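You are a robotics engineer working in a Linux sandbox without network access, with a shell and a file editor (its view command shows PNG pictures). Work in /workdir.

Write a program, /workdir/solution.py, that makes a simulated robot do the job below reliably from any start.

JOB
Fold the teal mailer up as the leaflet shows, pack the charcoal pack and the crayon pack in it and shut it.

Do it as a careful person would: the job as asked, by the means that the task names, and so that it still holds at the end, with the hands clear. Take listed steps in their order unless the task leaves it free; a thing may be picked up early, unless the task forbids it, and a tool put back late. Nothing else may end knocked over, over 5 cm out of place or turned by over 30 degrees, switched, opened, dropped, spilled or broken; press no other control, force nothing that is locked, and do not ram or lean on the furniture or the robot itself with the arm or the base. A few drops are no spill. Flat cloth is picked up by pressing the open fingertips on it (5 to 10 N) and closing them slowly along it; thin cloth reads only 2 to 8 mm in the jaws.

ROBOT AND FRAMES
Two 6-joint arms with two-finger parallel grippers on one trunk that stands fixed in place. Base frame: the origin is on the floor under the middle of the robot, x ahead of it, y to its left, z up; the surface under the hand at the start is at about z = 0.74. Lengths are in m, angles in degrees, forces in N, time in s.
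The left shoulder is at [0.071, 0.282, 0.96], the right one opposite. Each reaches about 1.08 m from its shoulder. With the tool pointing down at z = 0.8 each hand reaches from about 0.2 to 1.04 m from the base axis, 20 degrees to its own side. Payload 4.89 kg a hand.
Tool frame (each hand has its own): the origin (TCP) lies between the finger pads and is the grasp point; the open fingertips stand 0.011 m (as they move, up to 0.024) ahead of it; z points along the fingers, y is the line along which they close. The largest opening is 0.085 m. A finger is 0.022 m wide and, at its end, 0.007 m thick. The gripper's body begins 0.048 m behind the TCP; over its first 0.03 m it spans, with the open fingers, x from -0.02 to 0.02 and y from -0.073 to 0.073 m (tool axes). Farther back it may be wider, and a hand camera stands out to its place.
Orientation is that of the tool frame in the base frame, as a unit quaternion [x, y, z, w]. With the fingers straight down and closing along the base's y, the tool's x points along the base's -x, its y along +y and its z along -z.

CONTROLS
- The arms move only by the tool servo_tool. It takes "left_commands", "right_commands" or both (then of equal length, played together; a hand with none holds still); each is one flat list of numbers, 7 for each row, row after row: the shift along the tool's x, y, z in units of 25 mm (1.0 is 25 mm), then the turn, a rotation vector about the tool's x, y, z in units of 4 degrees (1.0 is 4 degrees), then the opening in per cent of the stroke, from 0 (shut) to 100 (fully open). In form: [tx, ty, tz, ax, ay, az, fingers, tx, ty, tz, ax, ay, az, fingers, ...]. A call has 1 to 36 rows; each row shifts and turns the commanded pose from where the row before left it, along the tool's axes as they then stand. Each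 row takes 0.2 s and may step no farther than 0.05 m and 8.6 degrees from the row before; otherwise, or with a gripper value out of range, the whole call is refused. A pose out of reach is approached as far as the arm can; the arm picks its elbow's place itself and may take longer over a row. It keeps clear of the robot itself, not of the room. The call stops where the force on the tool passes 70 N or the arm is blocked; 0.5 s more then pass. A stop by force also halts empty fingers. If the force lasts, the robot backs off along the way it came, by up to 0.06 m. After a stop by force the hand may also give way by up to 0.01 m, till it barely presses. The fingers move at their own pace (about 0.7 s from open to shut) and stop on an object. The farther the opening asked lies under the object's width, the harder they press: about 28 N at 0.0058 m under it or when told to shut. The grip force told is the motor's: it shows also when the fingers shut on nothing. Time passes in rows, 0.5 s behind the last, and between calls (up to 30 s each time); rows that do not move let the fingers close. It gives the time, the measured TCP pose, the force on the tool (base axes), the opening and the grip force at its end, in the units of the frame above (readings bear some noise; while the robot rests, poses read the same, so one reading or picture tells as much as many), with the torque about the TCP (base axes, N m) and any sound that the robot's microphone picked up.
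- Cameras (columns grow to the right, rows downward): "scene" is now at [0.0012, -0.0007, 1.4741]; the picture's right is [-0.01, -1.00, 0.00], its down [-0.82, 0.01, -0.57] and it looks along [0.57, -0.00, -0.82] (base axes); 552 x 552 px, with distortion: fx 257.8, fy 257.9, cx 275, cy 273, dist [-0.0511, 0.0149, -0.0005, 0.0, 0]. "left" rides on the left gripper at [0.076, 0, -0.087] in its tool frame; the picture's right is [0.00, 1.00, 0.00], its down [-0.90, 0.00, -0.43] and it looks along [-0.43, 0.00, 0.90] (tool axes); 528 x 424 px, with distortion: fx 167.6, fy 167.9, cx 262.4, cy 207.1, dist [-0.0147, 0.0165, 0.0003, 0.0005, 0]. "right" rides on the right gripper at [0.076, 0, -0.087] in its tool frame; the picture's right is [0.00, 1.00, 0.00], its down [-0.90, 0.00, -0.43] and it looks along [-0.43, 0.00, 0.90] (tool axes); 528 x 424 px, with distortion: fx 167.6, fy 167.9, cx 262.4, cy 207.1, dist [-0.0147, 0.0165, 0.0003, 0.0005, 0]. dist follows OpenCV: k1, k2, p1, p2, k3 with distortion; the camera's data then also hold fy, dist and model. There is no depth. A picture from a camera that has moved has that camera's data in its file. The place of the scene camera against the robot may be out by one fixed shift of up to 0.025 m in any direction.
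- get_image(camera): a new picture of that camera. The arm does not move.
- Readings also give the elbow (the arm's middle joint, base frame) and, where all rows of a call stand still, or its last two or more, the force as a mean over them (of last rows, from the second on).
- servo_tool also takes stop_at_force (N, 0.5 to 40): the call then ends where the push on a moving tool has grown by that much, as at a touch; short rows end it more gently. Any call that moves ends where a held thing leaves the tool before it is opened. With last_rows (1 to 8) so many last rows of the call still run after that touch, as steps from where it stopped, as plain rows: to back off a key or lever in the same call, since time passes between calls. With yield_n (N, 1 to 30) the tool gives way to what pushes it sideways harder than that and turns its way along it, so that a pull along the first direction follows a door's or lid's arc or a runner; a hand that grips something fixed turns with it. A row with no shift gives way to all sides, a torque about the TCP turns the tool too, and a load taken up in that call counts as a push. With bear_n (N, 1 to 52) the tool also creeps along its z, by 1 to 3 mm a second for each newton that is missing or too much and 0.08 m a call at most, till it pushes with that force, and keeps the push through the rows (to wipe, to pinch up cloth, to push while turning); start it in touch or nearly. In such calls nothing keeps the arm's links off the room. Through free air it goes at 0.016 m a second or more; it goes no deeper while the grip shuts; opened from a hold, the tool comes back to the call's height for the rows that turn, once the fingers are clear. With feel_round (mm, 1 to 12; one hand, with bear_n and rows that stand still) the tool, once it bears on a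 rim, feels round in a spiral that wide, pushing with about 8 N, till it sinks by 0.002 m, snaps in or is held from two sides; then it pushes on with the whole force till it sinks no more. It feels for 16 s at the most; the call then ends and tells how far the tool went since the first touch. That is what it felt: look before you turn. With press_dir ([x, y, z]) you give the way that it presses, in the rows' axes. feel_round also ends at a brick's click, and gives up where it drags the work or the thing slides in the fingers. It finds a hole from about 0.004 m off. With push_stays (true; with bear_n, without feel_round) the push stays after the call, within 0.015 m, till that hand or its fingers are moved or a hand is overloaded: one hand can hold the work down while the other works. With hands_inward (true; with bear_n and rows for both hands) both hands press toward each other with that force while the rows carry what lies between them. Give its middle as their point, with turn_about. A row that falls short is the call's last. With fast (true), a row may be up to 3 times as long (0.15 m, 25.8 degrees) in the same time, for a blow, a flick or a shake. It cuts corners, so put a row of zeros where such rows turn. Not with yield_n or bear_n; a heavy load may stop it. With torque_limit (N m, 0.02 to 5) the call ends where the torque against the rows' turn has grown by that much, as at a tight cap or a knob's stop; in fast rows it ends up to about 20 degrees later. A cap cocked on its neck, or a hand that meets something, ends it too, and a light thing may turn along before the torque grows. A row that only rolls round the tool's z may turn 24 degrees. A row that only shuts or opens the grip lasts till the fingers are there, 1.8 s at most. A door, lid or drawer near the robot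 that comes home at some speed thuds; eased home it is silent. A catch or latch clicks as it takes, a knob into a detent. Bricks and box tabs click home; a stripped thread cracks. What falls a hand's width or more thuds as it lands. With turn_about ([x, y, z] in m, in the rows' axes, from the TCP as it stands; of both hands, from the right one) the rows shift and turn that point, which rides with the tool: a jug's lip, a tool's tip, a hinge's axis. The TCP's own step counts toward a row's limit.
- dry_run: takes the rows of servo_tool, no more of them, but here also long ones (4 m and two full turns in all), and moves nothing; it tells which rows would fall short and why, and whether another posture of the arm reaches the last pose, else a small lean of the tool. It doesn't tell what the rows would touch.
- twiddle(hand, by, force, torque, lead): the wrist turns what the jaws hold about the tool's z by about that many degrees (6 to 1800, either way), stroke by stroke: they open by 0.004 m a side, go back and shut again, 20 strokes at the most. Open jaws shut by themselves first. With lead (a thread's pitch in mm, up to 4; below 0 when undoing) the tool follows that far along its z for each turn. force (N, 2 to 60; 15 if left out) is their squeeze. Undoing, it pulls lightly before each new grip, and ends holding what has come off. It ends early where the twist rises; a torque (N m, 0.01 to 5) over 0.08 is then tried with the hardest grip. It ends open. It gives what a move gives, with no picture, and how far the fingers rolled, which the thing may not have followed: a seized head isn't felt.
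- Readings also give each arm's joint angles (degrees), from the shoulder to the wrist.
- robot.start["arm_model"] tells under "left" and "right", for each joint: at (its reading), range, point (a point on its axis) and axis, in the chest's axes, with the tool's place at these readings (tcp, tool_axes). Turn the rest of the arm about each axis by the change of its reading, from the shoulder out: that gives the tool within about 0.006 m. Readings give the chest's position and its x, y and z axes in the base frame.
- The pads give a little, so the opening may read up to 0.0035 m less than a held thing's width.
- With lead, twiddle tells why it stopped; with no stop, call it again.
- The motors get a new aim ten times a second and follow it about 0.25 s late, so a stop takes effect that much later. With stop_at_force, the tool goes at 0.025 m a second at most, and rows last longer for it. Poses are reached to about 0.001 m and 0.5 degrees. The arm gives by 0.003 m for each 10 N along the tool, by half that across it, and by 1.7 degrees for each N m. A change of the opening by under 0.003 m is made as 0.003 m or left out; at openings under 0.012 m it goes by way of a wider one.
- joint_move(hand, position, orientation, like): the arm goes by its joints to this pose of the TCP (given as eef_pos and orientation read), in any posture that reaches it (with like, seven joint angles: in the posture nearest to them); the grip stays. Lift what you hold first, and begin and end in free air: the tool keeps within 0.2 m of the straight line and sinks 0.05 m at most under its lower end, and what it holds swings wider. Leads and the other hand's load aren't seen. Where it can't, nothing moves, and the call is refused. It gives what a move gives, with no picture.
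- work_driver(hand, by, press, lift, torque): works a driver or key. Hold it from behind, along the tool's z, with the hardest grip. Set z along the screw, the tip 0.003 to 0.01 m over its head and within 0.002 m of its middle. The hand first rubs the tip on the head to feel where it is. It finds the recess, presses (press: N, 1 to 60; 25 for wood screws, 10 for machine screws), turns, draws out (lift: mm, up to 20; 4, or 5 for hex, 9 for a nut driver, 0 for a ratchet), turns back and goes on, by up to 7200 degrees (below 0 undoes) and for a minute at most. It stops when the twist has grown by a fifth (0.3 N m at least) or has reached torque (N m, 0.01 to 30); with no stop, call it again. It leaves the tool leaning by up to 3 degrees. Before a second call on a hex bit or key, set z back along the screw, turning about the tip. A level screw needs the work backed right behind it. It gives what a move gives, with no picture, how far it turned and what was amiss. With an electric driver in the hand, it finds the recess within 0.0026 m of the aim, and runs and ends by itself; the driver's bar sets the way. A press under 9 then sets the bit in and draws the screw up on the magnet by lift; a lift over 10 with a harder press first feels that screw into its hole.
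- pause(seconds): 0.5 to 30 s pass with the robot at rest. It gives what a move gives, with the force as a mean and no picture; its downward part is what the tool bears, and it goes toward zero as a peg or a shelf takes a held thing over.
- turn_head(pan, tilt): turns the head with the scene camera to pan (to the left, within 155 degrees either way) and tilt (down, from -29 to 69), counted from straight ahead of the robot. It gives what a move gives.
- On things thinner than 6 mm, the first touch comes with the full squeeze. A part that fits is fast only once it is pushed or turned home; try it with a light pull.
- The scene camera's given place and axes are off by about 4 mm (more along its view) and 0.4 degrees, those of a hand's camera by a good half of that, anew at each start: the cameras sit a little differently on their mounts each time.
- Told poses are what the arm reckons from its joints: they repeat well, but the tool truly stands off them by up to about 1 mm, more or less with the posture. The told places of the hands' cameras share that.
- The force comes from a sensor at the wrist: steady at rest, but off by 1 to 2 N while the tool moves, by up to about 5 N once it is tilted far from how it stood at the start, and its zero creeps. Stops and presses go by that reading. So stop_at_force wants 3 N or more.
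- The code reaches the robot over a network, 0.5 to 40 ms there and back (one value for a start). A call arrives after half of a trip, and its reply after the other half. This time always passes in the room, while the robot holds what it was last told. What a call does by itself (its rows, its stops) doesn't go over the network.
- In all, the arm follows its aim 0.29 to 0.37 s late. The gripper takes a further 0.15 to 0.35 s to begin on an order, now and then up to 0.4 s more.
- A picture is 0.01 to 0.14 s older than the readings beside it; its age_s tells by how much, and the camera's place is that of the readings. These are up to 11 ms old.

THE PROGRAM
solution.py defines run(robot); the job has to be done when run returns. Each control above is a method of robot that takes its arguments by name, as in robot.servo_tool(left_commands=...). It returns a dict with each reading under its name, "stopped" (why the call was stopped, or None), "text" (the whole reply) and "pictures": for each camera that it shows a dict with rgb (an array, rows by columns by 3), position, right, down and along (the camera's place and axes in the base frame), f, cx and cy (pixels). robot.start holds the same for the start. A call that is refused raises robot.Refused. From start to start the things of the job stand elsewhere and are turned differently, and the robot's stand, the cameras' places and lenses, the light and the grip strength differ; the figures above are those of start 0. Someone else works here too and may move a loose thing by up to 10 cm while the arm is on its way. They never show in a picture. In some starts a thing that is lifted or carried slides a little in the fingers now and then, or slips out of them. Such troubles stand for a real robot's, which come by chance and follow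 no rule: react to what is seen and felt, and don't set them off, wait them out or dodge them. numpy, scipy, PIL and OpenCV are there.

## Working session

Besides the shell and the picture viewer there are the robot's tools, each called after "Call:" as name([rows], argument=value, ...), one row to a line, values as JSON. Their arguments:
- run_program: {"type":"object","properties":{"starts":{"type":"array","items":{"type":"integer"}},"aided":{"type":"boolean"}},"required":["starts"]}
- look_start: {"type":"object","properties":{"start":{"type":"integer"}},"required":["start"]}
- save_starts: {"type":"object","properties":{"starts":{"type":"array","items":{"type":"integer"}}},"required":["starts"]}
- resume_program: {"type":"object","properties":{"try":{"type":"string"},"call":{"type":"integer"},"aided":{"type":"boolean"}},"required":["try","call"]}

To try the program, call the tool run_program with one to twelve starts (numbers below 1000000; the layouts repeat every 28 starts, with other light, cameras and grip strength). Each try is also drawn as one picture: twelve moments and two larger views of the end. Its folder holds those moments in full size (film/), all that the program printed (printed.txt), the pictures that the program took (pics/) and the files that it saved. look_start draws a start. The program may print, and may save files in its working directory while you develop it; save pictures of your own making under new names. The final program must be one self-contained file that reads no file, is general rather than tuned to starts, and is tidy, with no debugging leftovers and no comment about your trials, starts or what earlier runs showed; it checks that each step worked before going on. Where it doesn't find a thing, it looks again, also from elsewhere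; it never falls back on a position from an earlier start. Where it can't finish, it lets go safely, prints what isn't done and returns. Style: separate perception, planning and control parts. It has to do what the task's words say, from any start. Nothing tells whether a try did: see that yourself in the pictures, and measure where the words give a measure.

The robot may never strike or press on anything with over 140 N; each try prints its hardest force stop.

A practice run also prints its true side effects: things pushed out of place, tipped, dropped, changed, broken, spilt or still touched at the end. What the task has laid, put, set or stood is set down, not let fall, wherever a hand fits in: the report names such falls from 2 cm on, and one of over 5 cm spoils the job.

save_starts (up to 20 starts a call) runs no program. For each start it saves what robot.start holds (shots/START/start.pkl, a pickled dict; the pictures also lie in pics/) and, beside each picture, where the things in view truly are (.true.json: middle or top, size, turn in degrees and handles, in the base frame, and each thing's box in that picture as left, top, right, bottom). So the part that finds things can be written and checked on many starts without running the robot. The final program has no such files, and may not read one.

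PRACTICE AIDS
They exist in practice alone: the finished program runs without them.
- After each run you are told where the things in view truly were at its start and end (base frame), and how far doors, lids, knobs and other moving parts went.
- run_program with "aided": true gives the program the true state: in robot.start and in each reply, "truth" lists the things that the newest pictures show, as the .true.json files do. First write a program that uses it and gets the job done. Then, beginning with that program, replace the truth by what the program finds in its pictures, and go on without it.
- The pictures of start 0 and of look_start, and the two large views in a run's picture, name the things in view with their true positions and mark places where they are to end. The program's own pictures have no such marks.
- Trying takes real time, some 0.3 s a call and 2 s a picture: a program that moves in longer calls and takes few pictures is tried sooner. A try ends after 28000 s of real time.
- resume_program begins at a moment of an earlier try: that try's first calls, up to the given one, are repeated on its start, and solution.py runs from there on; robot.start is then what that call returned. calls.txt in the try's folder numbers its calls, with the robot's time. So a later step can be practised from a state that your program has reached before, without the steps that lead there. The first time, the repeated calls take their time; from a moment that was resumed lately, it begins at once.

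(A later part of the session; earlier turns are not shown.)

```bash
cd /workdir && cat fin/3_perception.py
```

```text
# =============================================================== perception

WOOD = vec(148, 106, 69)  # the colour that the table is given in every picture


class Picture:
    """One picture: where points fall in it, and which of its pixels are teal, warm (wood, cut edges) or neither."""

    def __init__(self, camera, data, mount=np.zeros(6)):
        self.camera, self.data = camera, data
        self.remount(mount)
        red, green, blue = cv2.split(self._balanced())
        self.warmth = red - 0.5 * green
        self.teal = (green > 1.25 * red + 3) & (blue < 1.12 * green + 4)
        self.warm = (blue < 0.66 * red - 3) & (green < 0.9 * red)
        self.orange = red - green > np.clip(0.38 * red, 20, 58)
        self.wood = self.warm & (red - blue > 44)
        self.drab = ~self.teal & ~(self.warm & (red - blue > 38))

    def _balanced(self):
        """The picture with the light's and the camera's colour cast taken out, as judged by the table top."""
        rgb = cv2.GaussianBlur(self.data['rgb'].astype(np.float32), (0, 0), 0.7)
        table = np.vstack([Chart(half=(250, 550), cell=10.0).of(self, rgb).reshape(-1, 3), WOOD])
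        table = table[table[:, 0] > 1.12 * table[:, 1] + 3]
        table = table[table[:, 0] > 0.55 * np.percentile(table[:, 0], 90)]
        return rgb * np.float32(WOOD / np.median(table, 0))

    def remount(self, mount):
        """Corrects the told place of the camera by a shift (mm) and a turn (radians) in its own axes."""
        axes = np.array([self.data[key] for key in ('right', 'down', 'along')], float)
        self.eye = 1000 * np.array(self.data['position'], float) + mount[:3] @ axes
        self.axes = cv2.Rodrigues(mount[3:])[0].T @ axes

    def pixels(self, points):
        local = (points - self.eye) @ self.axes.T
        x, y = (local[..., k] / np.maximum(local[..., 2], 1e-3) for k in (0, 1))
        k1, k2, p1, p2, k3 = self.data['dist']
        r2 = np.minimum(x * x + y * y, 6.0)
        radial = 1 + r2 * (k1 + r2 * (k2 + r2 * k3))
        column = self.data['cx'] + self.data['f'] * (x * radial + 2 * p1 * x * y + p2 * (r2 + 2 * x * x))
        row = self.data['cy'] + self.data['fy'] * (y * radial + p1 * (r2 + 2 * y * y) + 2 * p2 * x * y)
        return np.clip(np.stack([column, row], -1), -9, 9999).astype(np.float32)

    def read(self, layer, pixels):
        return cv2.remap(layer.astype(np.float32), pixels, None, cv2.INTER_LINEAR)


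class Chart:
    """The table top seen from straight above, as cells; rows run along the base's x and columns along its y."""

    def __init__(self, centre=AHEAD.origin, half=(600, 850), cell=3.0):
        self.cell = cell
        self.corner = np.array(centre[:2], float) - half
        rows, columns = np.mgrid[:int(2 * half[0] / cell) + 1, :int(2 * half[1] / cell) + 1]
        self.points = np.dstack([self.corner[0] + cell * rows, self.corner[1] + cell * columns,
                                 np.full(rows.shape, TABLE_TOP)])

    def cells(self, points):
        return ((points[..., :2] - self.corner) / self.cell)[..., ::-1]

    def of(self, picture, layer, height=0.0):
        return picture.read(layer, picture.pixels(self.points + height * UP))

    def draw(self, polygons):
        canvas = np.zeros(self.points.shape[:2], np.uint8)
        for polygon in polygons:
            cv2.fillConvexPoly(canvas, cv2.convexHull(np.int32(16 * self.cells(polygon))), 1, shift=4)
        return canvas

    def room(self, free, open_sides=False):
        """For each cell, how far it lies from the nearest one that is not free."""
        padded = np.pad(np.uint8(free), 1, constant_values=open_sides)
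        return self.cell * cv2.distanceTransform(padded, cv2.DIST_L2, 5)[1:-1, 1:-1]

    def distance_to(self, polygons):
        return self.room(1 - self.draw(polygons), open_sides=True)


def on_table(eye, points):
    """Where the points appear to lie on the table top, seen from the eye."""
    return eye + (points - eye) * (eye[2] - TABLE_TOP) / np.maximum(eye[2] - points[:, 2:], 30)


def best_cover(picture, inside, around, shape, near, turns, span, size, cell):
    """The frame, within a span of one that is near, in which a shape lies best on one layer and amid another.

    shape(frame) gives convex bodies that reach up to size from the frame's origin. Also gives the score, up to 2."""
    chart, stencil = Chart(near.origin, (span + size,) * 2, cell), Chart(near.origin, (size, size), cell)
    layers = [chart.of(picture, layer) for layer in (inside, around)]
    best = (near, -np.inf)
    for by in turns:
        turned = Frame(near.origin, wrap(near.yaw + by))
        body = stencil.draw([on_table(picture.eye, corners) for corners in shape(turned)])
        border = np.float32(stencil.room(1 - body, open_sides=True) < 15) - body
        cover = sum(cv2.matchTemplate(layer, np.float32(part / max(part.sum(), 1)), cv2.TM_CCORR)
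                    for layer, part in zip(layers, (body, border)))
        _, score, _, (column, row) = cv2.minMaxLoc(cover)
        if score > best[1]:
            best = (Frame(near.origin[:2] + cell * vec(row, column) - span, turned.yaw), score)
    return best


def search_mailer(picture, mailer, turns, span):
    """The mailer at the rough place where it best covers the teal in the picture."""
    teal = picture.teal.astype(np.float32)
    frame, _ = best_cover(picture, teal - picture.warm, -teal, lambda f: mailer.moved(f).faces(),
                          mailer.frame, turns, span, 320, 4.0)
    return mailer.moved(frame)


def find_pack(picture, name, near, span, bottom=0.0):
    """The frame of a pack that lies flat at a height, within a span of a frame that is near it; or None."""
    colour, least = (picture.orange, 1.42) if name == 'crayon pack' else (picture.drab, 1.68)
    colour = cv2.morphologyEx(np.uint8(colour), cv2.MORPH_CLOSE, np.ones((5, 5), np.uint8)) > 0

    def shape(frame):
        return [pack_corners(name, frame, bottom)]

    size = 132 + 4 * bottom
    frame, _ = best_cover(picture, colour, ~colour, shape, near, range(0, 180, 10), span, size, 4.0)
    frame, score = best_cover(picture, colour, ~colour, shape, frame, range(-12, 13, 2), 24, size, 1.0)
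    return frame if score > least else None


def table_top(picture, chart):
    """The cells of the chart that show the bare table."""
    wood = cv2.morphologyEx(np.uint8(chart.of(picture, picture.wood) > 0.5), cv2.MORPH_OPEN, np.ones((3, 3), np.uint8))
    _, labels, stats, _ = cv2.connectedComponentsWithStats(wood)
    areas = stats[:, cv2.CC_STAT_AREA] * (np.arange(len(stats)) > 0)
    return (labels > 0) & (areas[labels] > 0.25 * areas.max())


def whole_table(picture, chart, mailer, packs):
    """The cells of the chart that belong to the table top: bare, or hidden by the mailer or a pack."""
    things = mailer.faces() + [on_table(picture.eye, pack_corners(*item)) for item in packs.items()]
    return table_top(picture, chart) | (chart.distance_to(things) < 25)


def find_edge(picture, chart):
    """The frame on the table's front edge straight ahead of the robot, with Y pointing onto the table; or None."""
    top = table_top(picture, chart)
    columns = np.flatnonzero(top.any(0))
    if len(columns) < 20:
        return None
    steps = np.arange(-12, 12.1, 0.5)
    first = chart.points[top.argmax(0)[columns], columns]
    probes = picture.pixels(first[:, None] + np.outer(steps, (1, 0, 0)))
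    rise = np.maximum(np.diff(picture.read(picture.warmth, probes)), 0) ** 3
    x, y = first[:, 0] + rise @ (steps[1:] - 0.25) / (rise.sum(1) + 1e-9), first[:, 1]
    bare = picture.read(picture.drab, probes)[:, :10].mean(1) > 0.5
    line = vec(0, np.median(x[bare]) if bare.any() else 0)
    for within in (12, 6, 3):
        kept = bare & (np.abs(x - np.polyval(line, y)) < within)
        if kept.sum() * chart.cell < 120:
            return None
        line = np.polyfit(y[kept], x[kept], 1)
    return Frame((line[1], 0), SQUARE - np.degrees(np.arctan(line[0])))


class Edges:
    """The borders between teal and not teal that a mailer would show in a picture, matched with those it shows."""

    def __init__(self, picture, mailer, reach):
        owners = np.concatenate([np.full(len(p.rim), k) for k, p in enumerate(PANELS.values())])
        points = np.vstack([mailer.out(name, p.rim) for name, p in PANELS.items()])
        tangents = np.vstack([p.tangents @ mailer.placed[name][0].T for name, p in PANELS.items()])
        sides = unit(np.cross(points - picture.eye, tangents) + 1e-9)
        met, teal = mailer.cast(picture.eye, np.vstack([points - sides, points + sides]))
        met, teal = met.reshape(2, -1), teal.reshape(2, -1)
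        shown = (teal[0] != teal[1]) & (met == owners).any(0)
        self.owners, self.points = owners[shown], points[shown]
        self.sides = sides[shown] * np.where(teal[0, shown], 1, -1)[:, None]
        self.pixel = np.linalg.norm(self.points - picture.eye, axis=1) / picture.data['f']
        self._match(picture, reach)

    def _match(self, picture, reach):
        """Looks across each border, up to reach pixels to either side, for the step from teal to warm."""
        steps = np.arange(-reach - 2.5, reach + 2.6, 0.5)
        probes = picture.pixels(self.points[:, None] + self.sides[:, None] * np.outer(self.pixel, steps)[..., None])
        warmth, teal, warm = (picture.read(layer, probes) for layer in (picture.warmth, picture.teal, picture.warm))
        rise = warmth[:, 6:-2] - warmth[:, 2:-6]
        peak = (rise[:, 1:-1] >= rise[:, :-2]) & (rise[:, 1:-1] > rise[:, 2:]) & (teal[:, :-10] > 0.5)
        strong = np.where(peak & (rise[:, 1:-1] > 12), rise[:, 1:-1], 0)
        best = (strong * np.exp(-(steps[5:-5] / (1.3 * reach)) ** 2)).argmax(1)
        before, at, after = (rise[np.arange(len(best)), best + k] for k in range(3))
        self.offsets = steps[5 + best] + 0.25 * (after - before) / np.maximum(2 * at - before - after, 1e-3)
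        self.matched = strong.max(1) > 0
        self.strength = np.clip(at / 35, 0, 1) * self.matched
        middle = len(steps) // 2
        self.in_view = (np.maximum(teal, warm)[:, [middle - 5, middle + 5]] > 0.5).all(1)

    def agreement(self, crease=None):
        """How many border points, of all panels or those beyond a crease, the picture bears out and belies."""
        mine = np.array([crease is None or hangs_on(name, crease) for name in PANELS])[self.owners]
        borne = self.matched & (np.abs(self.offsets) < 2)
        return int((mine & borne).sum()), int((mine & ~borne & self.in_view).sum())


def fit_mailer(pictures, mailer, slack, mounts=None, reaches=(10, 7, 4, 3, 2.5)):
    """Moves the mailer, and bends the creases that have slack, till its borders lie on those in the pictures.

    Where mounts are given (by camera), they are corrected along with it."""
    creases, cameras, expected = list(slack), list(mounts or ()), mailer
    sigma = np.r_[40, 40, 0.4, np.radians([slack[c] for c in creases]), ([3] * 3 + [0.005] * 3) * len(cameras)]
    for reach in reaches:
        bends = np.radians([mailer.angles[c] - expected.angles[c] for c in creases])
        strayed = np.concatenate([np.zeros(3), bends, *(mounts[c] for c in cameras)])
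        rows, misses = [np.diag(1 / sigma)], [-strayed / sigma]
        for picture in pictures:
            edges = Edges(picture, mailer, reach)

            def swing(axis, through):
                return (np.cross(axis, edges.points - through) * edges.sides).sum(1)

            columns = [edges.sides[:, 0], edges.sides[:, 1], swing(UP, mailer.frame.origin)]
            for crease in creases:
                beyond = np.array([hangs_on(name, crease) for name in PANELS])[edges.owners]
                panel = PANELS[crease]
                columns.append(beyond * swing(mailer.placed[crease][0] @ panel.axis, mailer.out(crease, panel.hinge)))
            for camera in cameras:
                effects = [*(picture.axes @ edges.sides.T), *(swing(axis, picture.eye) for axis in picture.axes)]
                columns += [-effect * (camera == picture.camera) for effect in effects]
            weights = edges.strength / np.sqrt(1 + (edges.offsets / (0.25 * reach)) ** 2)
            rows.append(np.array(columns).T * (weights / edges.pixel)[:, None])
            misses.append(edges.offsets * weights)
        step = np.linalg.lstsq(np.vstack(rows), np.concatenate(misses), rcond=None)[0]
        frame = Frame(mailer.frame.origin[:2] + step[:2], mailer.frame.yaw + np.degrees(step[2]))
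        mailer = mailer.moved(frame).bent({c: mailer.angles[c] + np.degrees(d) for c, d in zip(creases, step[3:])})
        for camera, change in zip(cameras, step[3 + len(creases):].reshape(-1, 6)):
            mounts[camera] = mounts[camera] + change
        for picture in pictures:
            if picture.camera in cameras:
                picture.remount(mounts[picture.camera])
    return mailer


def agreement(pictures, mailer, crease=None):
    return np.sum([Edges(picture, mailer, 2.5).agreement(crease) for picture in pictures], 0)


def find_angle(pictures, mailer, crease):
    """The angle of a crease that the pictures bear out best; the angle it was taken to have wins a near tie."""
    def merit(angle):
        borne, belied = agreement(pictures, mailer.bent({crease: angle}))
        return borne - belied - 0.04 * abs(angle - mailer.angles[crease])

    lowest, highest = (-48, 96) if crease == 'lid' else (-24, 111) if 'ear' in crease else (-6, 111)
    return max(np.r_[mailer.angles[crease], lowest:highest:3], key=merit)


def track_mailer(pictures, mailer, slack, unsure=()):
    """The mailer as the pictures show it, starting from how it is taken to stand; None where they don't show it."""
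    def settle(guess):
        if unsure:
            guess = fit_mailer(pictures, guess, slack)
            for crease in unsure:
                guess = guess.bent({crease: find_angle(pictures, guess, crease)})
        guess = fit_mailer(pictures, guess, slack)
        return (guess, *agreement(pictures, guess))

    def merit(result):
        return result[1] - result[2]

    guesses = [mailer] + [mailer.bent(dict(zip(unsure, angles))) for angles in LOOSE_SIDES if len(unsure) == 3]
    found, borne, belied = max(map(settle, guesses), key=merit)
    if borne < 40 or borne < 3 * belied:
        other = settle(search_mailer(pictures[0], found, range(-48, 49, 6), 160))
        found, borne, belied = max((found, borne, belied), other, key=merit)
    return found if borne >= 25 and borne > 1.3 * belied else None


class Eyes:
    """Takes pictures, corrected by what is known of how each camera sits on its mount."""

    def __init__(self, robot):
        self.robot = robot
        self.mounts = {camera: np.zeros(6) for camera in ('scene', *HANDS)}

    def take(self, camera):
        return Picture(camera, self.robot.get_image(camera=camera)['pictures'][camera], self.mounts[camera])

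    def calibrate(self, pictures, mailer, cameras):
        """Corrects the cameras' mounts so that all the pictures show the mailer in one place, which it returns."""
        mounts = {camera: self.mounts[camera] for camera in cameras}
        mailer = fit_mailer(pictures, mailer, {}, mounts, (14, 10, 7, 4, 3, 2.5, 2.5))
        self.mounts.update(mounts)
        return mailer
```

```bash
cd /workdir && cat fin/4_planning.py
```

```text
# ================================================================= planning

UPRIGHT = Rot.from_quat([0, 1, 0, 0])
CAMERA_ON_TOOL = vec(76, 0, -111)  # from between the shut fingertips
LONGEST_STRETCH = 803.0  # a little short of a straight arm
NOTCH = vec(149.5, 55)  # where an ear's end meets a side wall's edge, in each quarter of the blank
GRIP_HEIGHT = 7.0  # of the fingertips, above the underside of a pack that they hold
DEEPEST = 19.0  # any lower in the mailer, the open fingers would wedge between its front and back walls


# ---- poses of a hand

def stance(spin=0.0, lean_x=0.0, lean_y=0.0):
    """Fingers down, jaws along X and camera toward -Y; then spun, and the wrist leant toward +X and +Y."""
    return turn('x', -lean_y) * turn('y', lean_x) * turn('z', 90 + spin) * UPRIGHT


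def slant(hand, azimuth, lean, spin=0.0):
    """The wrist leant to the hand's own side, and by the azimuth toward +Y; jaws level, camera on top, then spun."""
    s = SIDE[hand]
    return turn('z', 90 - s * (90 - azimuth)) * turn('y', lean) * stance(s * spin - 90)


def tip_reach(opening):
    """How far the fingertips stand ahead of the TCP at this opening."""
    return np.sqrt(57.5 ** 2 - (opening / 2 - 5.7) ** 2) - 33.1


class Pose:
    """A hand's pose in the base frame: the point midway between the fingertips, the rotation, the opening."""

    def __init__(self, tip, rot, opening):
        self.tip, self.rot, self.opening = np.array(tip, float), rot, float(opening)

    @property
    def tcp(self):
        return self.tip - self.rot.apply([0, 0, tip_reach(self.opening)])

    def angles(self):
        """The lean (a level rotation vector) and the spin about the fingers that make up the rotation."""
        _, _, z, w = (self.rot * UPRIGHT.inv()).as_quat()
        spin = wrap(2 * np.degrees(np.arctan2(z, w)))
        lean = (self.rot * UPRIGHT.inv() * turn('z', -spin)).as_rotvec(degrees=True)
        return vec(lean[0], lean[1], spin)

    def lowest(self):
        """The height of the fingertips' lowest corner."""
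        return self.tip[2] - np.abs(self.rot.inv().apply(UP)[:2]) @ (11, self.opening / 2 + 7)

    def shifted(self, by):
        return Pose(self.tip + by, self.rot, self.opening)

    def opened(self, opening):
        return Pose(self.tip, self.rot, opening)

    def toward(self, other, part):
        """A pose on the way to another; the hand's camera never swings through the side away from the robot."""
        lean_x, lean_y, spin = self.angles() + (other.angles() - self.angles()) * part
        rot = Rot.from_rotvec([lean_x, lean_y, 0], degrees=True) * turn('z', spin) * UPRIGHT
        return Pose(self.tip + (other.tip - self.tip) * part, rot, self.opening + (other.opening - self.opening) * part)


def place(frame, point, rot, opening=0.0, on_tool=(0, 0, 0)):
    """The pose that puts a spot of the tool (in its axes, from between the fingertips) at a point of the frame."""
    return Pose(frame.out(np.asarray(point, float) - rot.apply(on_tool)), frame.rot * rot, opening)


class Flap:
    """A panel on its crease: a point of the crease, the way it lies flat and the way it stands when folded."""

    def __init__(self, crease, flat, folded):
        self.crease, self.flat, self.folded = (np.array(v, float) for v in (crease, flat, folded))

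    def point(self, angle, radius):
        return self.crease + radius * (self.flat * cosd(angle) + self.folded * sind(angle))

    def normal(self, angle):
        return self.folded * cosd(angle) - self.flat * sind(angle)

    def touch(self, frame, angle, radius, rot, opening=0.0, finger=0, gap=0.0):
        """The pose in which the shut fingertips, or one finger (1 or -1 along the tool's y), lie on its outer face."""
        normal = self.normal(angle)
        across = np.abs(rot.inv().apply(normal))
        half = 11 * across[0] + (3.5 if finger else 7) * across[1]
        return place(frame, self.point(angle, radius) - normal * (CARD / 2 + half + gap), rot, opening,
                     (0, finger * (opening / 2 + 3.5), 0))


def shoulder(hand):
    return vec(60, -SIDE[hand] * 420, 960)


def stretch(hand, pose):
    """How far the upper arm and the forearm have to span for this pose, by the lengths of the wrist's links."""
    along = pose.rot.apply(UP)
    x, y, z = pose.tcp - 242 * along - shoulder(hand)
    radial = np.sqrt(max(x * x + y * y - 134 ** 2, 1))
    heading = np.arctan2(y, x) - SIDE[hand] * np.arctan2(134, radial)
    link = unit(vec(-along[2], along[0] * np.cos(heading) + along[1] * np.sin(heading)))
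    return np.linalg.norm(vec(radial, z) - 100 * link)


def within_reach(hand, pose):
    """The pose with its wrist leant toward the shoulder as far as the arm needs, and the fingers kept off the table."""
    axis = unit(np.cross(-pose.rot.apply(UP), (shoulder(hand) - pose.tip) * (1, 1, 0)))
    for lean in np.arange(0, 40, 0.5):
        leant = Pose(pose.tip, Rot.from_rotvec(axis * lean, degrees=True) * pose.rot, pose.opening)
        if stretch(hand, leant) < LONGEST_STRETCH:
            break
    return leant.shifted(max(0, min(pose.lowest(), TABLE_TOP + 2) - leant.lowest()) * UP)


def sweep(start, end, step=15):
    return np.linspace(start, end, int(np.ceil(abs(end - start) / step)) + 1)


def dwell(pose, seconds):
    return [pose] * int(5 * seconds)


def aside(frame, hand, length, up=0.0):
    return frame.rot.apply([SIDE[hand] * length, 0, up])


# ---- where the hands wait and look

def parked(hand):
    """Out of the head camera's view of the table."""
    return place(Frame((480, 0), SQUARE), (SIDE[hand] * 520, 0, 290), stance())


def over_blank(frame, hand, side=130, height=340, spin=0.0):
    """The hand's camera above the flat blank, however that is turned."""
    above = Frame(frame.out(BLANK_MIDDLE), SQUARE)
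    return place(above, (SIDE[hand] * side, -35, height), stance(SIDE[hand] * spin), on_tool=CAMERA_ON_TOOL)


def station(frame, hand):
    """The hand's camera above its side of the mailer, clear of the raised lid and of the other hand."""
    return place(frame, (SIDE[hand] * 170, -20, 330), stance(), on_tool=CAMERA_ON_TOOL)


def gate(frame, hand, opening=0.0):
    """The way between a hand's station and the mailer's walls, in front of the lid's wings."""
    return place(frame, (SIDE[hand] * 185, -50, 150), stance(SIDE[hand] * 20, SIDE[hand] * 10), opening)


def viewpoint_shifts(hand):
    """From where a hand waits to the places that it looks at the mailer from, one after the other."""
    return [vec(ahead, -SIDE[hand] * out, up) for ahead, out, up in ((0, 0, 0), (-50, 40, 50), (0, 110, 110))]


def calibration_poses(frame, hand):
    return [over_blank(frame, hand, 70, height, spin) for spin, height in ((0, 230), (-90, 320), (0, 340), (90, 320))]


def search_poses(hand):
    """Places from which the hand's camera covers its half of the table."""
    return [place(Frame((x, -SIDE[hand] * y), SQUARE), (0, 0, 270), stance())
            for x, y in ((520, 400), (740, 400), (700, 150), (500, 150))]


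def retreat(pose, width):
    """The jaws opened from what is between them, then drawn back along the fingers and up above the walls."""
    pose = pose.opened(min(85, max(pose.opening, width + 12)) if width > 1.5 else 0)
    back = pose.shifted(-45 * pose.rot.apply(UP))
    return dwell(pose, 0.8) + [back, back.shifted(max(0, TABLE_TOP + 110 - back.tip[2]) * UP)]


def well_clear(hand, pose):
    return pose.shifted(vec(0, -SIDE[hand] * 120, 20))


# ---- sliding the blank

def blank_at(middle, yaw):
    return Frame(middle - turn('z', yaw).apply(BLANK_MIDDLE), yaw)


def at_edge(edge):
    """The blank squared up, with its front wall jutting out over the table's edge."""
    return Frame(edge.out((0, 57, 0)), edge.yaw)


def away_from_edge(edge):
    """Where the mailer has room for the hands on all sides."""
    return Frame(edge.out((0, max(110, 545 - edge.origin[0]), 0)), edge.yaw)


def between(start, end):
    """Frames from one to the other, with the middle of the blank going straight."""
    a, b, by = start.out(BLANK_MIDDLE), end.out(BLANK_MIDDLE), wrap(end.yaw - start.yaw)
    count = int(max(np.linalg.norm(b - a) / 10, abs(by) / 3.5)) + 2
    return [blank_at(a + (b - a) * part, start.yaw + by * part) for part in np.linspace(0, 1, count)]


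def squared(frame, spot, yaw):
    return np.linalg.norm(frame.out(BLANK_MIDDLE) - spot) < 60 and abs(wrap(frame.yaw - yaw)) < 12


def turning_stroke(frame, spot, yaw):
    """One stroke that takes the blank to the spot and turns it toward the yaw, between two opposite notches.

    Returns the frames that it goes through and each hand's notch. The hands stay within 70 degrees of abreast."""
    bearing = np.degrees(np.arctan2(frame.origin[1], frame.origin[0]))
    options = []
    for quarter in ((1, 1), (1, -1), (-1, 1), (-1, -1)):
        skew = wrap(frame.yaw - SQUARE + np.degrees(np.arctan2(23 * quarter[1], 54 * quarter[0])))
        by = np.clip(wrap(yaw - frame.yaw), -70 - skew, 70 - skew)
        awkward = max(abs(skew), abs(skew - bearing))
        options.append((max(awkward, 76), abs(wrap(yaw - frame.yaw - by)), awkward, by, quarter))
    *_, by, quarter = min(options)
    there = blank_at(spot, frame.yaw)
    frames = between(frame, there) + between(there, blank_at(spot, frame.yaw + by))
    return frames, {hand: SIDE[hand] * NOTCH * quarter for hand in HANDS}


def off_the_edge(frame, edge):
    """How far the blank lies behind its place at the edge, and by how much its skew adds to that on either side."""
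    return at_edge(edge).into(frame.origin)[1], 205 * abs(sind(frame.yaw - edge.yaw))


def edge_stroke(frame, edge):
    """A push on both side walls' edges: from behind to the table's edge or, where the blank is past that, back."""
    depth, skew = off_the_edge(frame, edge)
    behind = depth > skew - 2
    goal = at_edge(edge).out((edge.into(frame.origin)[0], 0 if behind else max(depth, 0) + skew + 12, 0))
    points = {hand: vec(SIDE[hand] * 198, 50 if behind else -50) for hand in HANDS}
    return between(frame, Frame(goal, edge.yaw)), points


def stroke_plan(frames, points):
    """Each hand's way down beside its point of the blank's rim, its way with it through the frames, and up again."""
    quarter_turns = round((SQUARE - frames[0].yaw - wrap(frames[-1].yaw - frames[0].yaw) / 2) / 90)
    half = vec(11, 7) if quarter_turns % 2 else vec(7, 11)

    def beside(*stops):
        return {hand: [place(frame, (*point + np.sign(point) * (half + play), 0.6 + height), stance(90 * quarter_turns))
                       for frame, play, height in stops] for hand, point in points.items()}

    first, last = frames[0], frames[-1]
    along = [(frame, (1.5, 0.5), 0) for frame in frames + [last] * 2]
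    return Plan(down=beside((first, 10, 110), (first, 10, 25)),
                push=beside((first, 10, 5), (first, 10, 0), (first, 10, 0), (first, 5, 0), *along, (last, 6, 0)),
                up=beside((last, 6, 110)))


class Workspace:
    """The use of the table: the spot where the blank is turned, what the work sweeps over, where a pack may wait."""

    def __init__(self, chart, table, mailer, edge):
        self.chart = chart
        x, y, _ = np.moveaxis(edge.into(chart.points.reshape(-1, 3)).reshape(chart.points.shape), -1, 0)
        table = table & (y > 0)
        free_depth = y[~table & (np.abs(x) < BLANK_RADIUS) & (y > 250)].min(initial=600)
        self.spot = edge.out((0, np.clip(free_depth - BLANK_RADIUS - 35, 125, 190), 0))
        self.clearance = chart.distance_to(self._swept(mailer, edge))
        self.room = (chart.room(table) > 20) & (y < free_depth - 50)

    def _swept(self, mailer, edge):
        """The outlines on the table that the flat blank, and the fingers that reach under it, will pass over."""
        frames = [mailer.frame]
        while not squared(frames[-1], self.spot, edge.yaw):
            frames += turning_stroke(frames[-1], self.spot, edge.yaw)[0]
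        frames += between(frames[-1], at_edge(edge)) + between(at_edge(edge), away_from_edge(edge))
        behind_lid = at_edge(edge).out([(40, 220, 0), (40, 300, 0), (190, 330, 0), (190, 220, 0)])
        beside_walls = away_from_edge(edge).out([(x, y, 0) for x in (-275, 275) for y in (-35, 15)])
        return [face for frame in frames for face in mailer.moved(frame).faces()] + [behind_lid, beside_walls]

    def spares(self, name, frame):
        """Whether the work passes by a pack that lies here."""
        return (self.clearance[self.chart.draw([pack_corners(name, frame)]) > 0] > 15).all()

    def parking_place(self, name, packs):
        """The nearest frame, on the pack's own side, in which it and the fingers round it are in no way; or None."""
        points, now = self.chart.points, packs[name].origin
        x, y = points[..., 0], points[..., 1]
        reachable = (y * now[1] > 0) & (np.hypot(x - 70, np.abs(y) - 280) < 780) & (np.abs(y) < 560)
        apart = self.chart.distance_to([pack_corners(*item) for item in packs.items() if item[0] != name]) > 30
        for margin in (55, 40, 25):
            free, options = np.uint8(self.room & apart & (self.clearance > margin)), []
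            for yaw, size in ((0, PACKS[name][:2] + (6, 24)), (90, PACKS[name][1::-1] + (24, 6))):
                fits = (cv2.erode(free, np.ones(np.int32(size / self.chart.cell), np.uint8)) > 0) & reachable
                options += [(np.linalg.norm(point - now), *point[:2], yaw) for point in points[fits]]
            if options:
                _, *origin, yaw = min(options)
                return Frame(origin, yaw)
        return None


# ---- the front and back walls

def seesaw_plan(frame):
    """The left hand presses the jutting front wall down, which tips the lid up for the right one to get under it."""
    def on_wall(height):
        return place(frame, (-45, -104, height), stance(0, -15))

    def under_lid(back, up=0.0):
        return place(frame, (62 + back * cosd(25), 243 + back * sind(25), 13 + up), slant('right', 25, 60))

    over_lid = place(frame, (130, 200, 110), stance(-30, 20))
    return Plan(reach={'left': [on_wall(120), on_wall(30), on_wall(20)],
                       'right': [over_lid, under_lid(60, 40), under_lid(60, 8)]},
                tip={'left': on_wall(-5), 'right': under_lid(60)},
                slip_under=under_lid(0),
                release=[on_wall(height) for height in (-2, 1, 5, 40)])


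def lid_prop(frame, angle, radius=189, lean=60):
    """The right hand's fingers behind the back wall and the lid, which rise as one."""
    return Flap((62, 54, CARD / 2), (0, 1, 0), UP).touch(frame, angle, radius, slant('right', 25, lean))


def way_behind_lid(frame, angle):
    ready = lid_prop(frame, angle)
    return [ready.shifted(aside(frame, 'right', 150, up)) for up in (60, 0)] + [ready]


def back_wall_plan(frame, start):
    """The back wall is raised with the floor held down; then, with the hold moved out of its way, creased hard."""
    def props(angles):
< truncated lines 323-331 >
... + onto_wall,
                away=away + [away[-1].shifted(aside(frame, 'right', 130, 30))],
                leave={'left': [gate(frame, 'left'), station(frame, 'left')],
                       'right': [beside_lid, station(frame, 'right')]})


def nudge_plan(mailer):
    """The back wall pushed a little past upright."""
    reach = way_behind_lid(mailer.frame, mailer.angles['back wall'] - 10)
    push = [lid_prop(mailer.frame, angle) for angle in (85, 95, 104)]
    return Plan(reach=reach, push=push + dwell(push[-1], 2) + push[::-1] + reach[-1:], leave=reach[::-1])


def front_wall_plan(mailer):
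    """With the floor held down, the right hand comes up under the jutting front wall and pushes it past its fold."""
    frame, start = mailer.frame, mailer.angles['front wall']
    wall = Flap((70, -54, CARD / 2), (0, -1, 0), UP)

    def corner(y, z):
        return place(frame, (70, y, z), stance(0, 0, -24), on_tool=(-11, 0, 0))

    def ramp(angle, past):
        return corner(-54 - 63 * cosd(angle) + past * sind(24), 63 * sind(angle) - past * cosd(24))

    def push(angle, gap=0.0):
        rot = stance(0, 0, np.interp(angle, [80, 130], [-24, 0]))
        return wall.touch(frame, angle, np.interp(angle, [100, 135], [48, 53]), rot, gap=gap)

    hold = place(frame, (-40, 21, 6.5), stance(0, -20, -8))
    beside = [place(frame, (120, -135, 110), stance()), corner(-130, 25)]
    under = [corner(-124, 0), corner(-113, -27)]
    fold = [ramp(0, 30), ramp(15, 25), ramp(30, 20), ramp(45, 15)] + [push(angle) for angle in sweep(62, 139)]
    if start > 45:
        beside, under, fold = beside[:1], [push(start, 12)], [push(angle) for angle in sweep(start, 139)]
    return Plan(reach={'left': [gate(frame, 'left'), hold.shifted(60 * UP)], 'right': beside},
                hold=hold, under=under, fold=fold + dwell(fold[-1], 4),
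                away=[push(angle) for angle in (120, 100, 80, 70)] + [push(70).shifted(60 * UP)],
                leave={hand: [gate(frame, hand), station(frame, hand)] for hand in HANDS})


# ---- holding the mailer by its front wall

def pinch_pose(frame, hand, height=30.0, out=0.0, opening=0.0, lean=5.0, roll=0.0):
    """The jaws astride the front wall. A roll lifts the mailer's far side, about the end of its near one."""
    s = SIDE[hand]
    tilt, pivot = turn('y', s * roll), vec(s * 235, 0, 0)
    point = pivot + tilt.apply(vec(s * 25, -54 - out, height) - pivot)
    return place(frame, point, tilt * stance(s * 90, s * lean), opening)


def pinch_plan(mailer, hand, goal, sides_up):
    """The jaws come down astride the leaning front wall, set it upright as they shut, and take the mailer to a goal."""
    frame, lean, out = mailer.frame, 15 if sides_up else 5, 42 * cosd(mailer.angles['front wall'])

    def astride(height, part, opening):
        return pinch_pose(frame, hand, height, out * part, opening, lean)

    return Plan(reach=[gate(frame, hand, 20), astride(125, 1, 44).shifted(aside(frame, hand, 40)), astride(80, 1, 44)],
                astride=astride(30, 1, 44),
                shut=[astride(30, 0.6, 20), astride(30, 0.2, 8)] + dwell(astride(30, 0, 0), 1),
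                shift=[pinch_pose(at, hand, height, lean=lean) for at, height in ((frame, 34), (goal, 34), (goal, 30))])


def unpinch(frame, pose, springs_back):
    """The jaws opened, with room for a front wall that springs back, and lifted off it."""
    pose = pose.shifted(frame.rot.apply([0, -4 if springs_back else 0, 0])).opened(36)
    return dwell(pose, 1) + [pose.shifted(frame.rot.apply([0, -4, 80]))]


# ---- the ears and the wings

def flap_plan(frame, hand, touch, start, limit, entry):
    """The way to a flap's outer face, the push far past its fold (card springs back), and the way out."""
    ready = touch(start, 8)
    away = [touch(angle) for angle in sweep(limit, 72, 25)]
    return Plan(reach=[gate(frame, hand), *entry, ready.shifted(aside(frame, hand, 45, 10))], ready=ready,
                fold=[touch(angle) for angle in sweep(start, limit)] + dwell(touch(limit), 3.6),
                away=away + [away[-1].shifted(aside(frame, hand, 48, 20))])


def side_slant(hand, angle, lean=50):
    return slant(hand, np.interp(angle, [-30, 30, 125, 155], [10, 2, -20, -35]), lean)


def back_ear_plan(mailer, hand):
    frame, s, lean = mailer.frame, SIDE[hand], mailer.angles['back wall']
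    wall = Flap((s * 100, 54, CARD / 2), (0, 1, 0), UP)
    ear = Flap(wall.point(lean, 15), (s, 0, 0), wall.normal(lean))

    def touch(angle, gap=0.0):
        return ear.touch(frame, angle, 35, side_slant(hand, angle, np.interp(angle, [110, 155], [50, 42])), gap=gap)

    entry = [place(frame, (s * 200, 40, 110), slant(hand, 0, 30, 45))]
    return flap_plan(frame, hand, touch, mailer.angles[f'{hand} back ear'] - 15, 152, entry)


def front_ear_plan(mailer, hand):
    frame, s = mailer.frame, SIDE[hand]
    ear = Flap((s * 100, -54, 25), (s, 0, 0), (0, 1, 0))

    def touch(angle, gap=0.0):
        return ear.touch(frame, angle, np.interp(angle, [60, 120], [28, 34]), stance(0, s * 25), gap=gap)

    return flap_plan(frame, hand, touch, mailer.angles[f'{hand} front ear'] - 15, 152, [])


def wing_plan(mailer, hand):
    frame, s = mailer.frame, SIDE[hand]
    lid_lean = 50 * sind(mailer.angles['lid']) - 113 * cosd(mailer.angles['back wall'])

    def touch(angle, gap=0.0):
        give = np.interp(angle, [0, 15, 120, 150], [-lid_lean, -9, 5, 8])
        wing = Flap((s * 92, 55.5 + give, 115), (s, 0, 0), (0, -1, 0))
        return wing.touch(frame, angle, 42, side_slant(hand, angle), gap=gap)

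    entry = [place(frame, (s * 200, 20, 125), slant(hand, 0, 35, 40))]
    return flap_plan(frame, hand, touch, mailer.angles[f'{hand} wing'] - 10, 160, entry)


# ---- the double side walls

def side_touch(frame, hand, outer, inner, gap=0.0):
    """A finger on the inner wall's outer face, with the outer wall and the inner one pointing at these angles."""
    s = SIDE[hand]
    side = Flap((s * 103.3, np.interp(inner, [90, 100], [-10, 0]), CARD / 2), (s, 0, 0), UP)
    wall = Flap(side.point(outer, 63) + side.point((outer + inner) / 2, 6.7) - side.crease, (s, 0, 0), UP)
    radius = np.interp(inner, [90, 100, 190, 205, 230], [46, 52, 44, 48, 60])
    lean = np.interp(inner, [30, 100, 170], [45, 15, 0])
    opening = np.interp(inner, [115, 150, 170, 190, 205, 218, 230], [0, 45, 65, 70, 63, 61, 53])
    return wall.touch(frame, inner, radius, stance(0, s * lean), opening, s, gap)


def side_hook(frame, hand, outer, gap=0.0):
    """One finger on the outer wall, the other high above an inner wall that is curled already."""
    s = SIDE[hand]
    return Flap((s * 103.3, 0, CARD / 2), (s, 0, 0), UP).touch(frame, outer, 48, stance(0, s * 30), 85, -s, gap)


def under_side_plan(frame, hand):
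    """The holding hand tips the mailer, so that the other one's fingers get under its flat side, and sets it back."""
    holder = OTHER[hand]
    under = place(frame, (SIDE[hand] * 216, -10, 8), stance(0, SIDE[hand] * 45))
    return Plan(tip={holder: [pinch_pose(frame, holder, 31), pinch_pose(frame, holder, 32, roll=5.5)],
                     hand: [under.shifted(aside(frame, hand, 50, 60)), under.shifted(aside(frame, hand, 45, 5))]},
                slip_under=under,
                level={holder: pinch_pose(frame, holder), hand: side_touch(frame, hand, 12, 12)})


def roll_plan(frame, hand, outer, inner):
    """From these angles on, the outer wall is pushed up and the inner one rolled over into the mailer.

    The fingers go low before they close, or they would drag the inner wall's tabs into the floor."""
    bend, rising = inner - outer, (*sweep(outer, 90), 90)
    if bend > 60:
        ready, rise = side_hook(frame, hand, outer, 16), [side_hook(frame, hand, angle) for angle in rising]
        roll = [place(frame, (SIDE[hand] * 73, 0, 56), stance(), 70), side_touch(frame, hand, 90, 230)]
    else:
        ready = side_touch(frame, hand, outer, inner, 12)
        rise = [side_touch(frame, hand, angle, angle + bend) for angle in rising]
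        roll = [side_touch(frame, hand, 90, angle) for angle in sweep(100 + bend, 230, 16)]
    for inside, outside, height in ((64, 108, 12), (76, 106, 12), (84, 105, 13), (92, 105, 14), (92, 105, 14)):
        roll.append(place(frame, (SIDE[hand] * (inside + outside) / 2, 0, height), stance(), outside - inside))
    return Plan(reach=[gate(frame, hand), ready.shifted(aside(frame, hand, 25, 70)), ready],
                rise=rise, roll=[pose for pose in roll for _ in range(2)])


def lock_plan(frame, hand):
    """The jaws squeeze the double wall, which brings the tabs over their slots, and the palm presses on its top."""
    def clamp(height, opening, x=100, y=24):
        return place(frame, (SIDE[hand] * x, y, height), stance(0, 0, -38), opening)

    return Plan(reach=[gate(frame, hand, 40), clamp(95, 50, 90, -10)], wide=clamp(24, 50, 90), astride=clamp(24, 16),
                squeeze=dwell(clamp(24, 0), 1.2) + [clamp(17, 0)],
                release=dwell(clamp(15, 18), 1) + [clamp(22, 18)],
                away=dwell(clamp(20, 30), 0.6) + [clamp(95, 30, y=-10)])


# ---- the tuck and the lid

def tuck_plan(mailer, hand):
    """The jaws take the tuck by its faces, bend the lid back out of the packs' way, and fold the tuck forward."""
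    frame, s = mailer.frame, SIDE[hand]
    rest = mailer.angles['lid'] + mailer.angles['back wall'] - 90, mailer.angles['tuck']

    def grip(lid, tuck, opening=0.0, radius=20.0):
        lean = lid + tuck
        y, z = 55 - 104.6 * sind(lid) - radius * sind(lean), 64.5 + 104.6 * cosd(lid) + radius * cosd(lean)
        return place(frame, (s * 32, y, z), stance(s * 90, 0, -lean), opening)

    back = [grip(angle, max(-angle, rest[1])) for angle in sweep(rest[0], -68)]
    return Plan(reach=[place(frame, (s * 170, 30, 250), stance(s * 45), 50), grip(*rest, 50, 75)],
                astride=grip(*rest, 50),
                shut=[grip(*rest, 20), grip(*rest, 8)] + dwell(grip(*rest), 1),
                fold=back + [grip(-68, angle) for angle in sweep(83, 132)] + dwell(grip(-68, 132), 3.6),
                away=[grip(-50, 108), grip(-35, 80)] + dwell(grip(-35, 80, 30), 0.8) + [grip(-35, 80, 30, 85)],
                leave=place(frame, (s * 170, 30, 240), stance(s * 45), 30))


def lid_grip(frame, hand, lid, tuck=None, behind=30.0, lean=0.0, opening=85.0, gap=0.0):
    """One finger on the lid, behind its front corner; the other on the tuck if its angle is given, else in the air."""
    corner = vec(54 - 104.6 * sind(lid), 64.5 + 104.6 * cosd(lid))
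    rear = corner + behind * vec(sind(lid), -cosd(lid)) + CARD / 2 * vec(cosd(lid), sind(lid))
    if tuck is None:
        if lid + lean < 0:
            rear[0] = corner[0] + 2 + gap
        front = rear - opening * vec(cosd(lean), -sind(lean))
    else:
        down = lid + tuck
        front = corner + 30 * vec(-sind(down), cosd(down)) + CARD / 2 * vec(cosd(down), sind(down))
        opening, lean = np.linalg.norm(rear - front), np.degrees(np.arctan2(front[1] - rear[1], rear[0] - front[0]))
    s = SIDE[hand]
    return place(frame, (-s * 30, *(rear + front) / 2), stance(s * 90, s * 5, lean), opening)


def lid_plan(mailer, hand):
    """With a side wall held down, the jaws straddle the lid's corner, curl the tuck in as they swing, press it home."""
    frame, rest, s = mailer.frame, mailer.angles['lid'], SIDE[hand]

    def grip(*args, **options):
        return lid_grip(frame, hand, *args, **options)

    hold = place(frame, (-s * 109, -15, 68), stance(-s * 90, -s * 20))
    astride = grip(rest, behind=12, gap=10)
    above = astride.shifted((TABLE_TOP + 235 - astride.tip[2]) * UP)
    swing = [grip(angle, behind=14) for angle in sweep(rest, max(rest, 0))]
    if rest < 15:
        swing.append(grip(15, behind=18, lean=10))
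    swing += [grip(28, behind=20, lean=30)] + dwell(grip(28, behind=22, lean=30, opening=50), 1.4)
    for lid, tuck in ((35, 75), (42, 95), (48, 114)):
        swing += dwell(grip(lid, tuck), 1.2)
    loosen = dwell(grip(68, lean=-20, opening=55), 0.6) + dwell(grip(68, lean=-10, opening=70), 0.8)
    press = {angle: grip(angle, behind=22, lean=-10, opening=70) for angle in (78, 86, 90, 93, 96)}
    return Plan(to_hold=[gate(frame, OTHER[hand]), hold.shifted(35 * UP)], hold=hold,
                reach=[above.shifted(aside(frame, hand, 170)), above], astride=astride,
                swing=swing + [grip(lid, 113) for lid in (55, 62, 68)],
                home=[*loosen, *press.values(), *dwell(press[96], 3)], shut_height=press[90].tip[2])


# ---- the packs

def pack_grip(frame, height, opening):
    """The jaws across a pack, with the hand's camera on the robot's side of it."""
    return place(Frame(frame.origin, wrap(frame.yaw, 180)), (0, 0, height), stance(-90), opening)


def squeeze(name):
    """The opening that is asked for to hold a pack."""
    return PACKS[name][1] - 7


def pick_plan(name, frame):
    def grip(*args):
        return pack_grip(frame, *args)

    return Plan(hover=[grip(220, 85), grip(110, 85)], near=[grip(70, 80), grip(30, 76)], astride=grip(GRIP_HEIGHT, 76),
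                shut=[grip(GRIP_HEIGHT, PACKS[name][1] + 6)] + dwell(grip(GRIP_HEIGHT, squeeze(name)), 1),
                lift=grip(22, squeeze(name)))


def set_down_plan(name, frame):
    """The pack goes low over the table to a place, and is let go of there."""
    def grip(*args):
        return pack_grip(frame, *args)

    return Plan(carry=grip(22, squeeze(name)), lower=grip(GRIP_HEIGHT + 1, squeeze(name)),
                release=dwell(grip(GRIP_HEIGHT + 1, 76), 1) + [grip(110, 76)], leave=grip(200, 40))


def stack_height(name):
    """How high a pack's underside lies in the mailer, with the packs that go in before it under it."""
    names = list(PACKS)
    return CARD + sum(PACKS[other][2] for other in names[:names.index(name)])


def packing_plan(frame, hand, name, pack):
    """From where a pack lay: low over the table to the mailer's side, up and in under the wings, and down into it."""
    def grip(x, y, height, opening=squeeze(name)):
        return place(frame, (SIDE[hand] * x, y, height), stance(SIDE[hand] * 90), opening)

    x, y, _ = frame.into(pack.origin)
    low, loose = max(stack_height(name) + GRIP_HEIGHT + 1.5, DEEPEST), PACKS[name][1] + 4
    return Plan(carry=[pack_grip(pack, 30, squeeze(name)), grip(max(abs(x), 240), y, 30), grip(240, -50, 30),
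                       grip(215, -50, 97)],
                enter=[grip(20, -50, 97), grip(0, -10, 92), grip(0, 0, 86)],
                lower=grip(0, 0, low + 6), settle=grip(0, 0, low),
                release=dwell(grip(0, 0, low, loose), 1) + [grip(0, 0, low + 12, loose)],
                away=dwell(grip(0, 0, low + 18, 20), 0.8) + [grip(0, 0, 85, 20), grip(0, -50, 130, 20)])


def way_back(path, pose):
    """The path backward, from its waypoint that is nearest to the pose."""
    return path[np.argmin([np.linalg.norm(other.tip - pose.tip) for other in path])::-1]
```

```bash
cd /workdir && cat fin/5_control.py
```

```text
# ================================================================== control

GIVE = 0.37  # how far an arm gives for each newton that it presses down with


class Hitch(Exception):
    """A move or a grip didn't go as planned; the step may be tried again."""


class Unfinished(Exception):
    """A step of the job could not be done."""


class Arms:
    """Moves the two hands along paths of poses and keeps track of what they were last told."""

    def __init__(self, robot):
        self.robot, self.state = robot, robot.start
        self.opening = {hand: min(85.0, self.width(hand)) for hand in HANDS}
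        self.aim = {hand: self.pose(hand) for hand in HANDS}
        self.pressing = set()
        self.clicks = 0

    def pose(self, hand):
        rot = Rot.from_quat(self.state[hand + '_orientation'])
        reach = rot.apply([0, 0, tip_reach(self.opening[hand])])
        return Pose(1000 * np.array(self.state[hand + '_eef_pos']) + reach, rot, self.opening[hand])

    def force(self, hand):
        return np.array(self.state[hand + '_contact_force'])

    def width(self, hand):
        return 1000 * self.state[hand + '_width']

    def _steps(self, paths, speed):
        """Cuts the hands' paths into equally many steps, one for each row."""
        steps = {hand: [self.aim[hand]] for hand in paths}
        for leg in range(max(len(path) for path in paths.values())):
            ends = {h: (steps[h][-1], within_reach(h, path[min(leg, len(path) - 1)])) for h, path in paths.items()}
            count = 1
            for a, b in ends.values():
                angle = max(np.linalg.norm(b.angles() - a.angles()), np.degrees((a.rot.inv() * b.rot).magnitude()))
                length = max(np.linalg.norm(b.tip - a.tip), np.linalg.norm(b.tcp - a.tcp))
                count = max(count, int(np.ceil(max(length / speed, angle / 8) - 1e-6)))
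            for hand, (a, b) in ends.items():
                steps[hand] += [a.toward(b, (k + 1) / count) for k in range(count)]
        return steps

    @staticmethod
    def _rows(steps):
        rows = []
        for a, b in zip(steps, steps[1:]):
            rows += list(a.rot.inv().apply(b.tcp - a.tcp) / 25)
            rows += list((a.rot.inv() * b.rot).as_rotvec(degrees=True) / 4)
            rows.append(np.clip(b.opening / 0.85, 0, 100))
        return [float(value) for value in rows]

    def _call(self, steps, options):
        """Runs up to 36 rows. Returns how many of them ran."""
        self.state = self.robot.servo_tool(**{h + '_commands': self._rows(s) for h, s in steps.items()}, **options)
        self.clicks += str(self.state.get('heard')).count('click')
        stopped = self.state['stopped']
        ran = len(next(iter(steps.values()))) - 1
        row = re.search(r'row (\d+)', stopped or '')
        ran = min(ran, int(row.group(1))) if row else ran
        self.opening.update({hand: steps[hand][ran].opening for hand in steps})
        self.pressing = self.pressing | set(steps) if 'bear_n' in options else self.pressing - set(steps)
        for hand in HANDS:
            pose, force = self.pose(hand), self.force(hand)
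            if hand in self.pressing:
                pose = pose.shifted(-GIVE * force[2] * UP)
            elif hand in steps and not stopped:
                lag = np.linalg.norm(pose.tip - steps[hand][-1].tip)
                pose = steps[hand][-1] if lag < 2.5 + 1.2 * GIVE * np.linalg.norm(force) else pose
            self.aim[hand] = pose
        return ran

    def move(self, paths, speed=45.0, **options):
        """Runs one or both hands through their poses at up to speed mm a row. Raises Hitch where that is stopped."""
        steps = self._steps({h: path if isinstance(path, list) else [path] for h, path in paths.items()}, speed)
        done, count = 0, len(next(iter(steps.values()))) - 1
        while done < count:
            done += max(1, self._call({h: [self.aim[h]] + s[done + 1:done + 37] for h, s in steps.items()}, options))
            stopped = self.state['stopped']
            if stopped and 'left the tool' in stopped:
                steps = self._steps({hand: s[done:] for hand, s in steps.items()}, speed)
                done, count = 0, len(next(iter(steps.values()))) - 1
            elif stopped:
                raise Hitch(stopped)
            elif any(np.linalg.norm(self.aim[h].tip - steps[h][done].tip) > 15 for h in set(steps) - self.pressing):
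                raise Hitch('a pose is out of reach')

    def go(self, hand, path, speed=45.0, **options):
        self.move({hand: path}, speed, **options)

    def feel(self, hand, path, newtons=10.0):
        """Goes slowly, and raises Hitch where the hand meets more than this force."""
        self.go(hand, path, 5.0, stop_at_force=newtons)

    def press(self, hand, newtons, seconds=0.6, shift=(0, 0, 0)):
        """Bears straight down with this force, and goes on doing so till the hand is moved."""
        down = [float(value) for value in self.aim[hand].rot.inv().apply(-UP)]
        self.go(hand, dwell(self.aim[hand].shifted(shift), seconds), bear_n=newtons, press_dir=down, push_stays=True)

    def hold_down(self, hand, pose, newtons):
        """Sets the fingertips on a spot and keeps them pressed there, without a sideways strain."""
        self.go(hand, pose.shifted(22 * UP))
        self.feel(hand, pose.shifted(1.5 * UP))
        self.press(hand, newtons)
        strain = self.force(hand) * (1, 1, 0)
        if np.linalg.norm(strain) > 4:
            self.press(hand, newtons, 0.4, strain / 3.3)

    def lift(self, hand, height):
        self.go(hand, self.pose(hand).shifted(height * UP), 25.0)
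```

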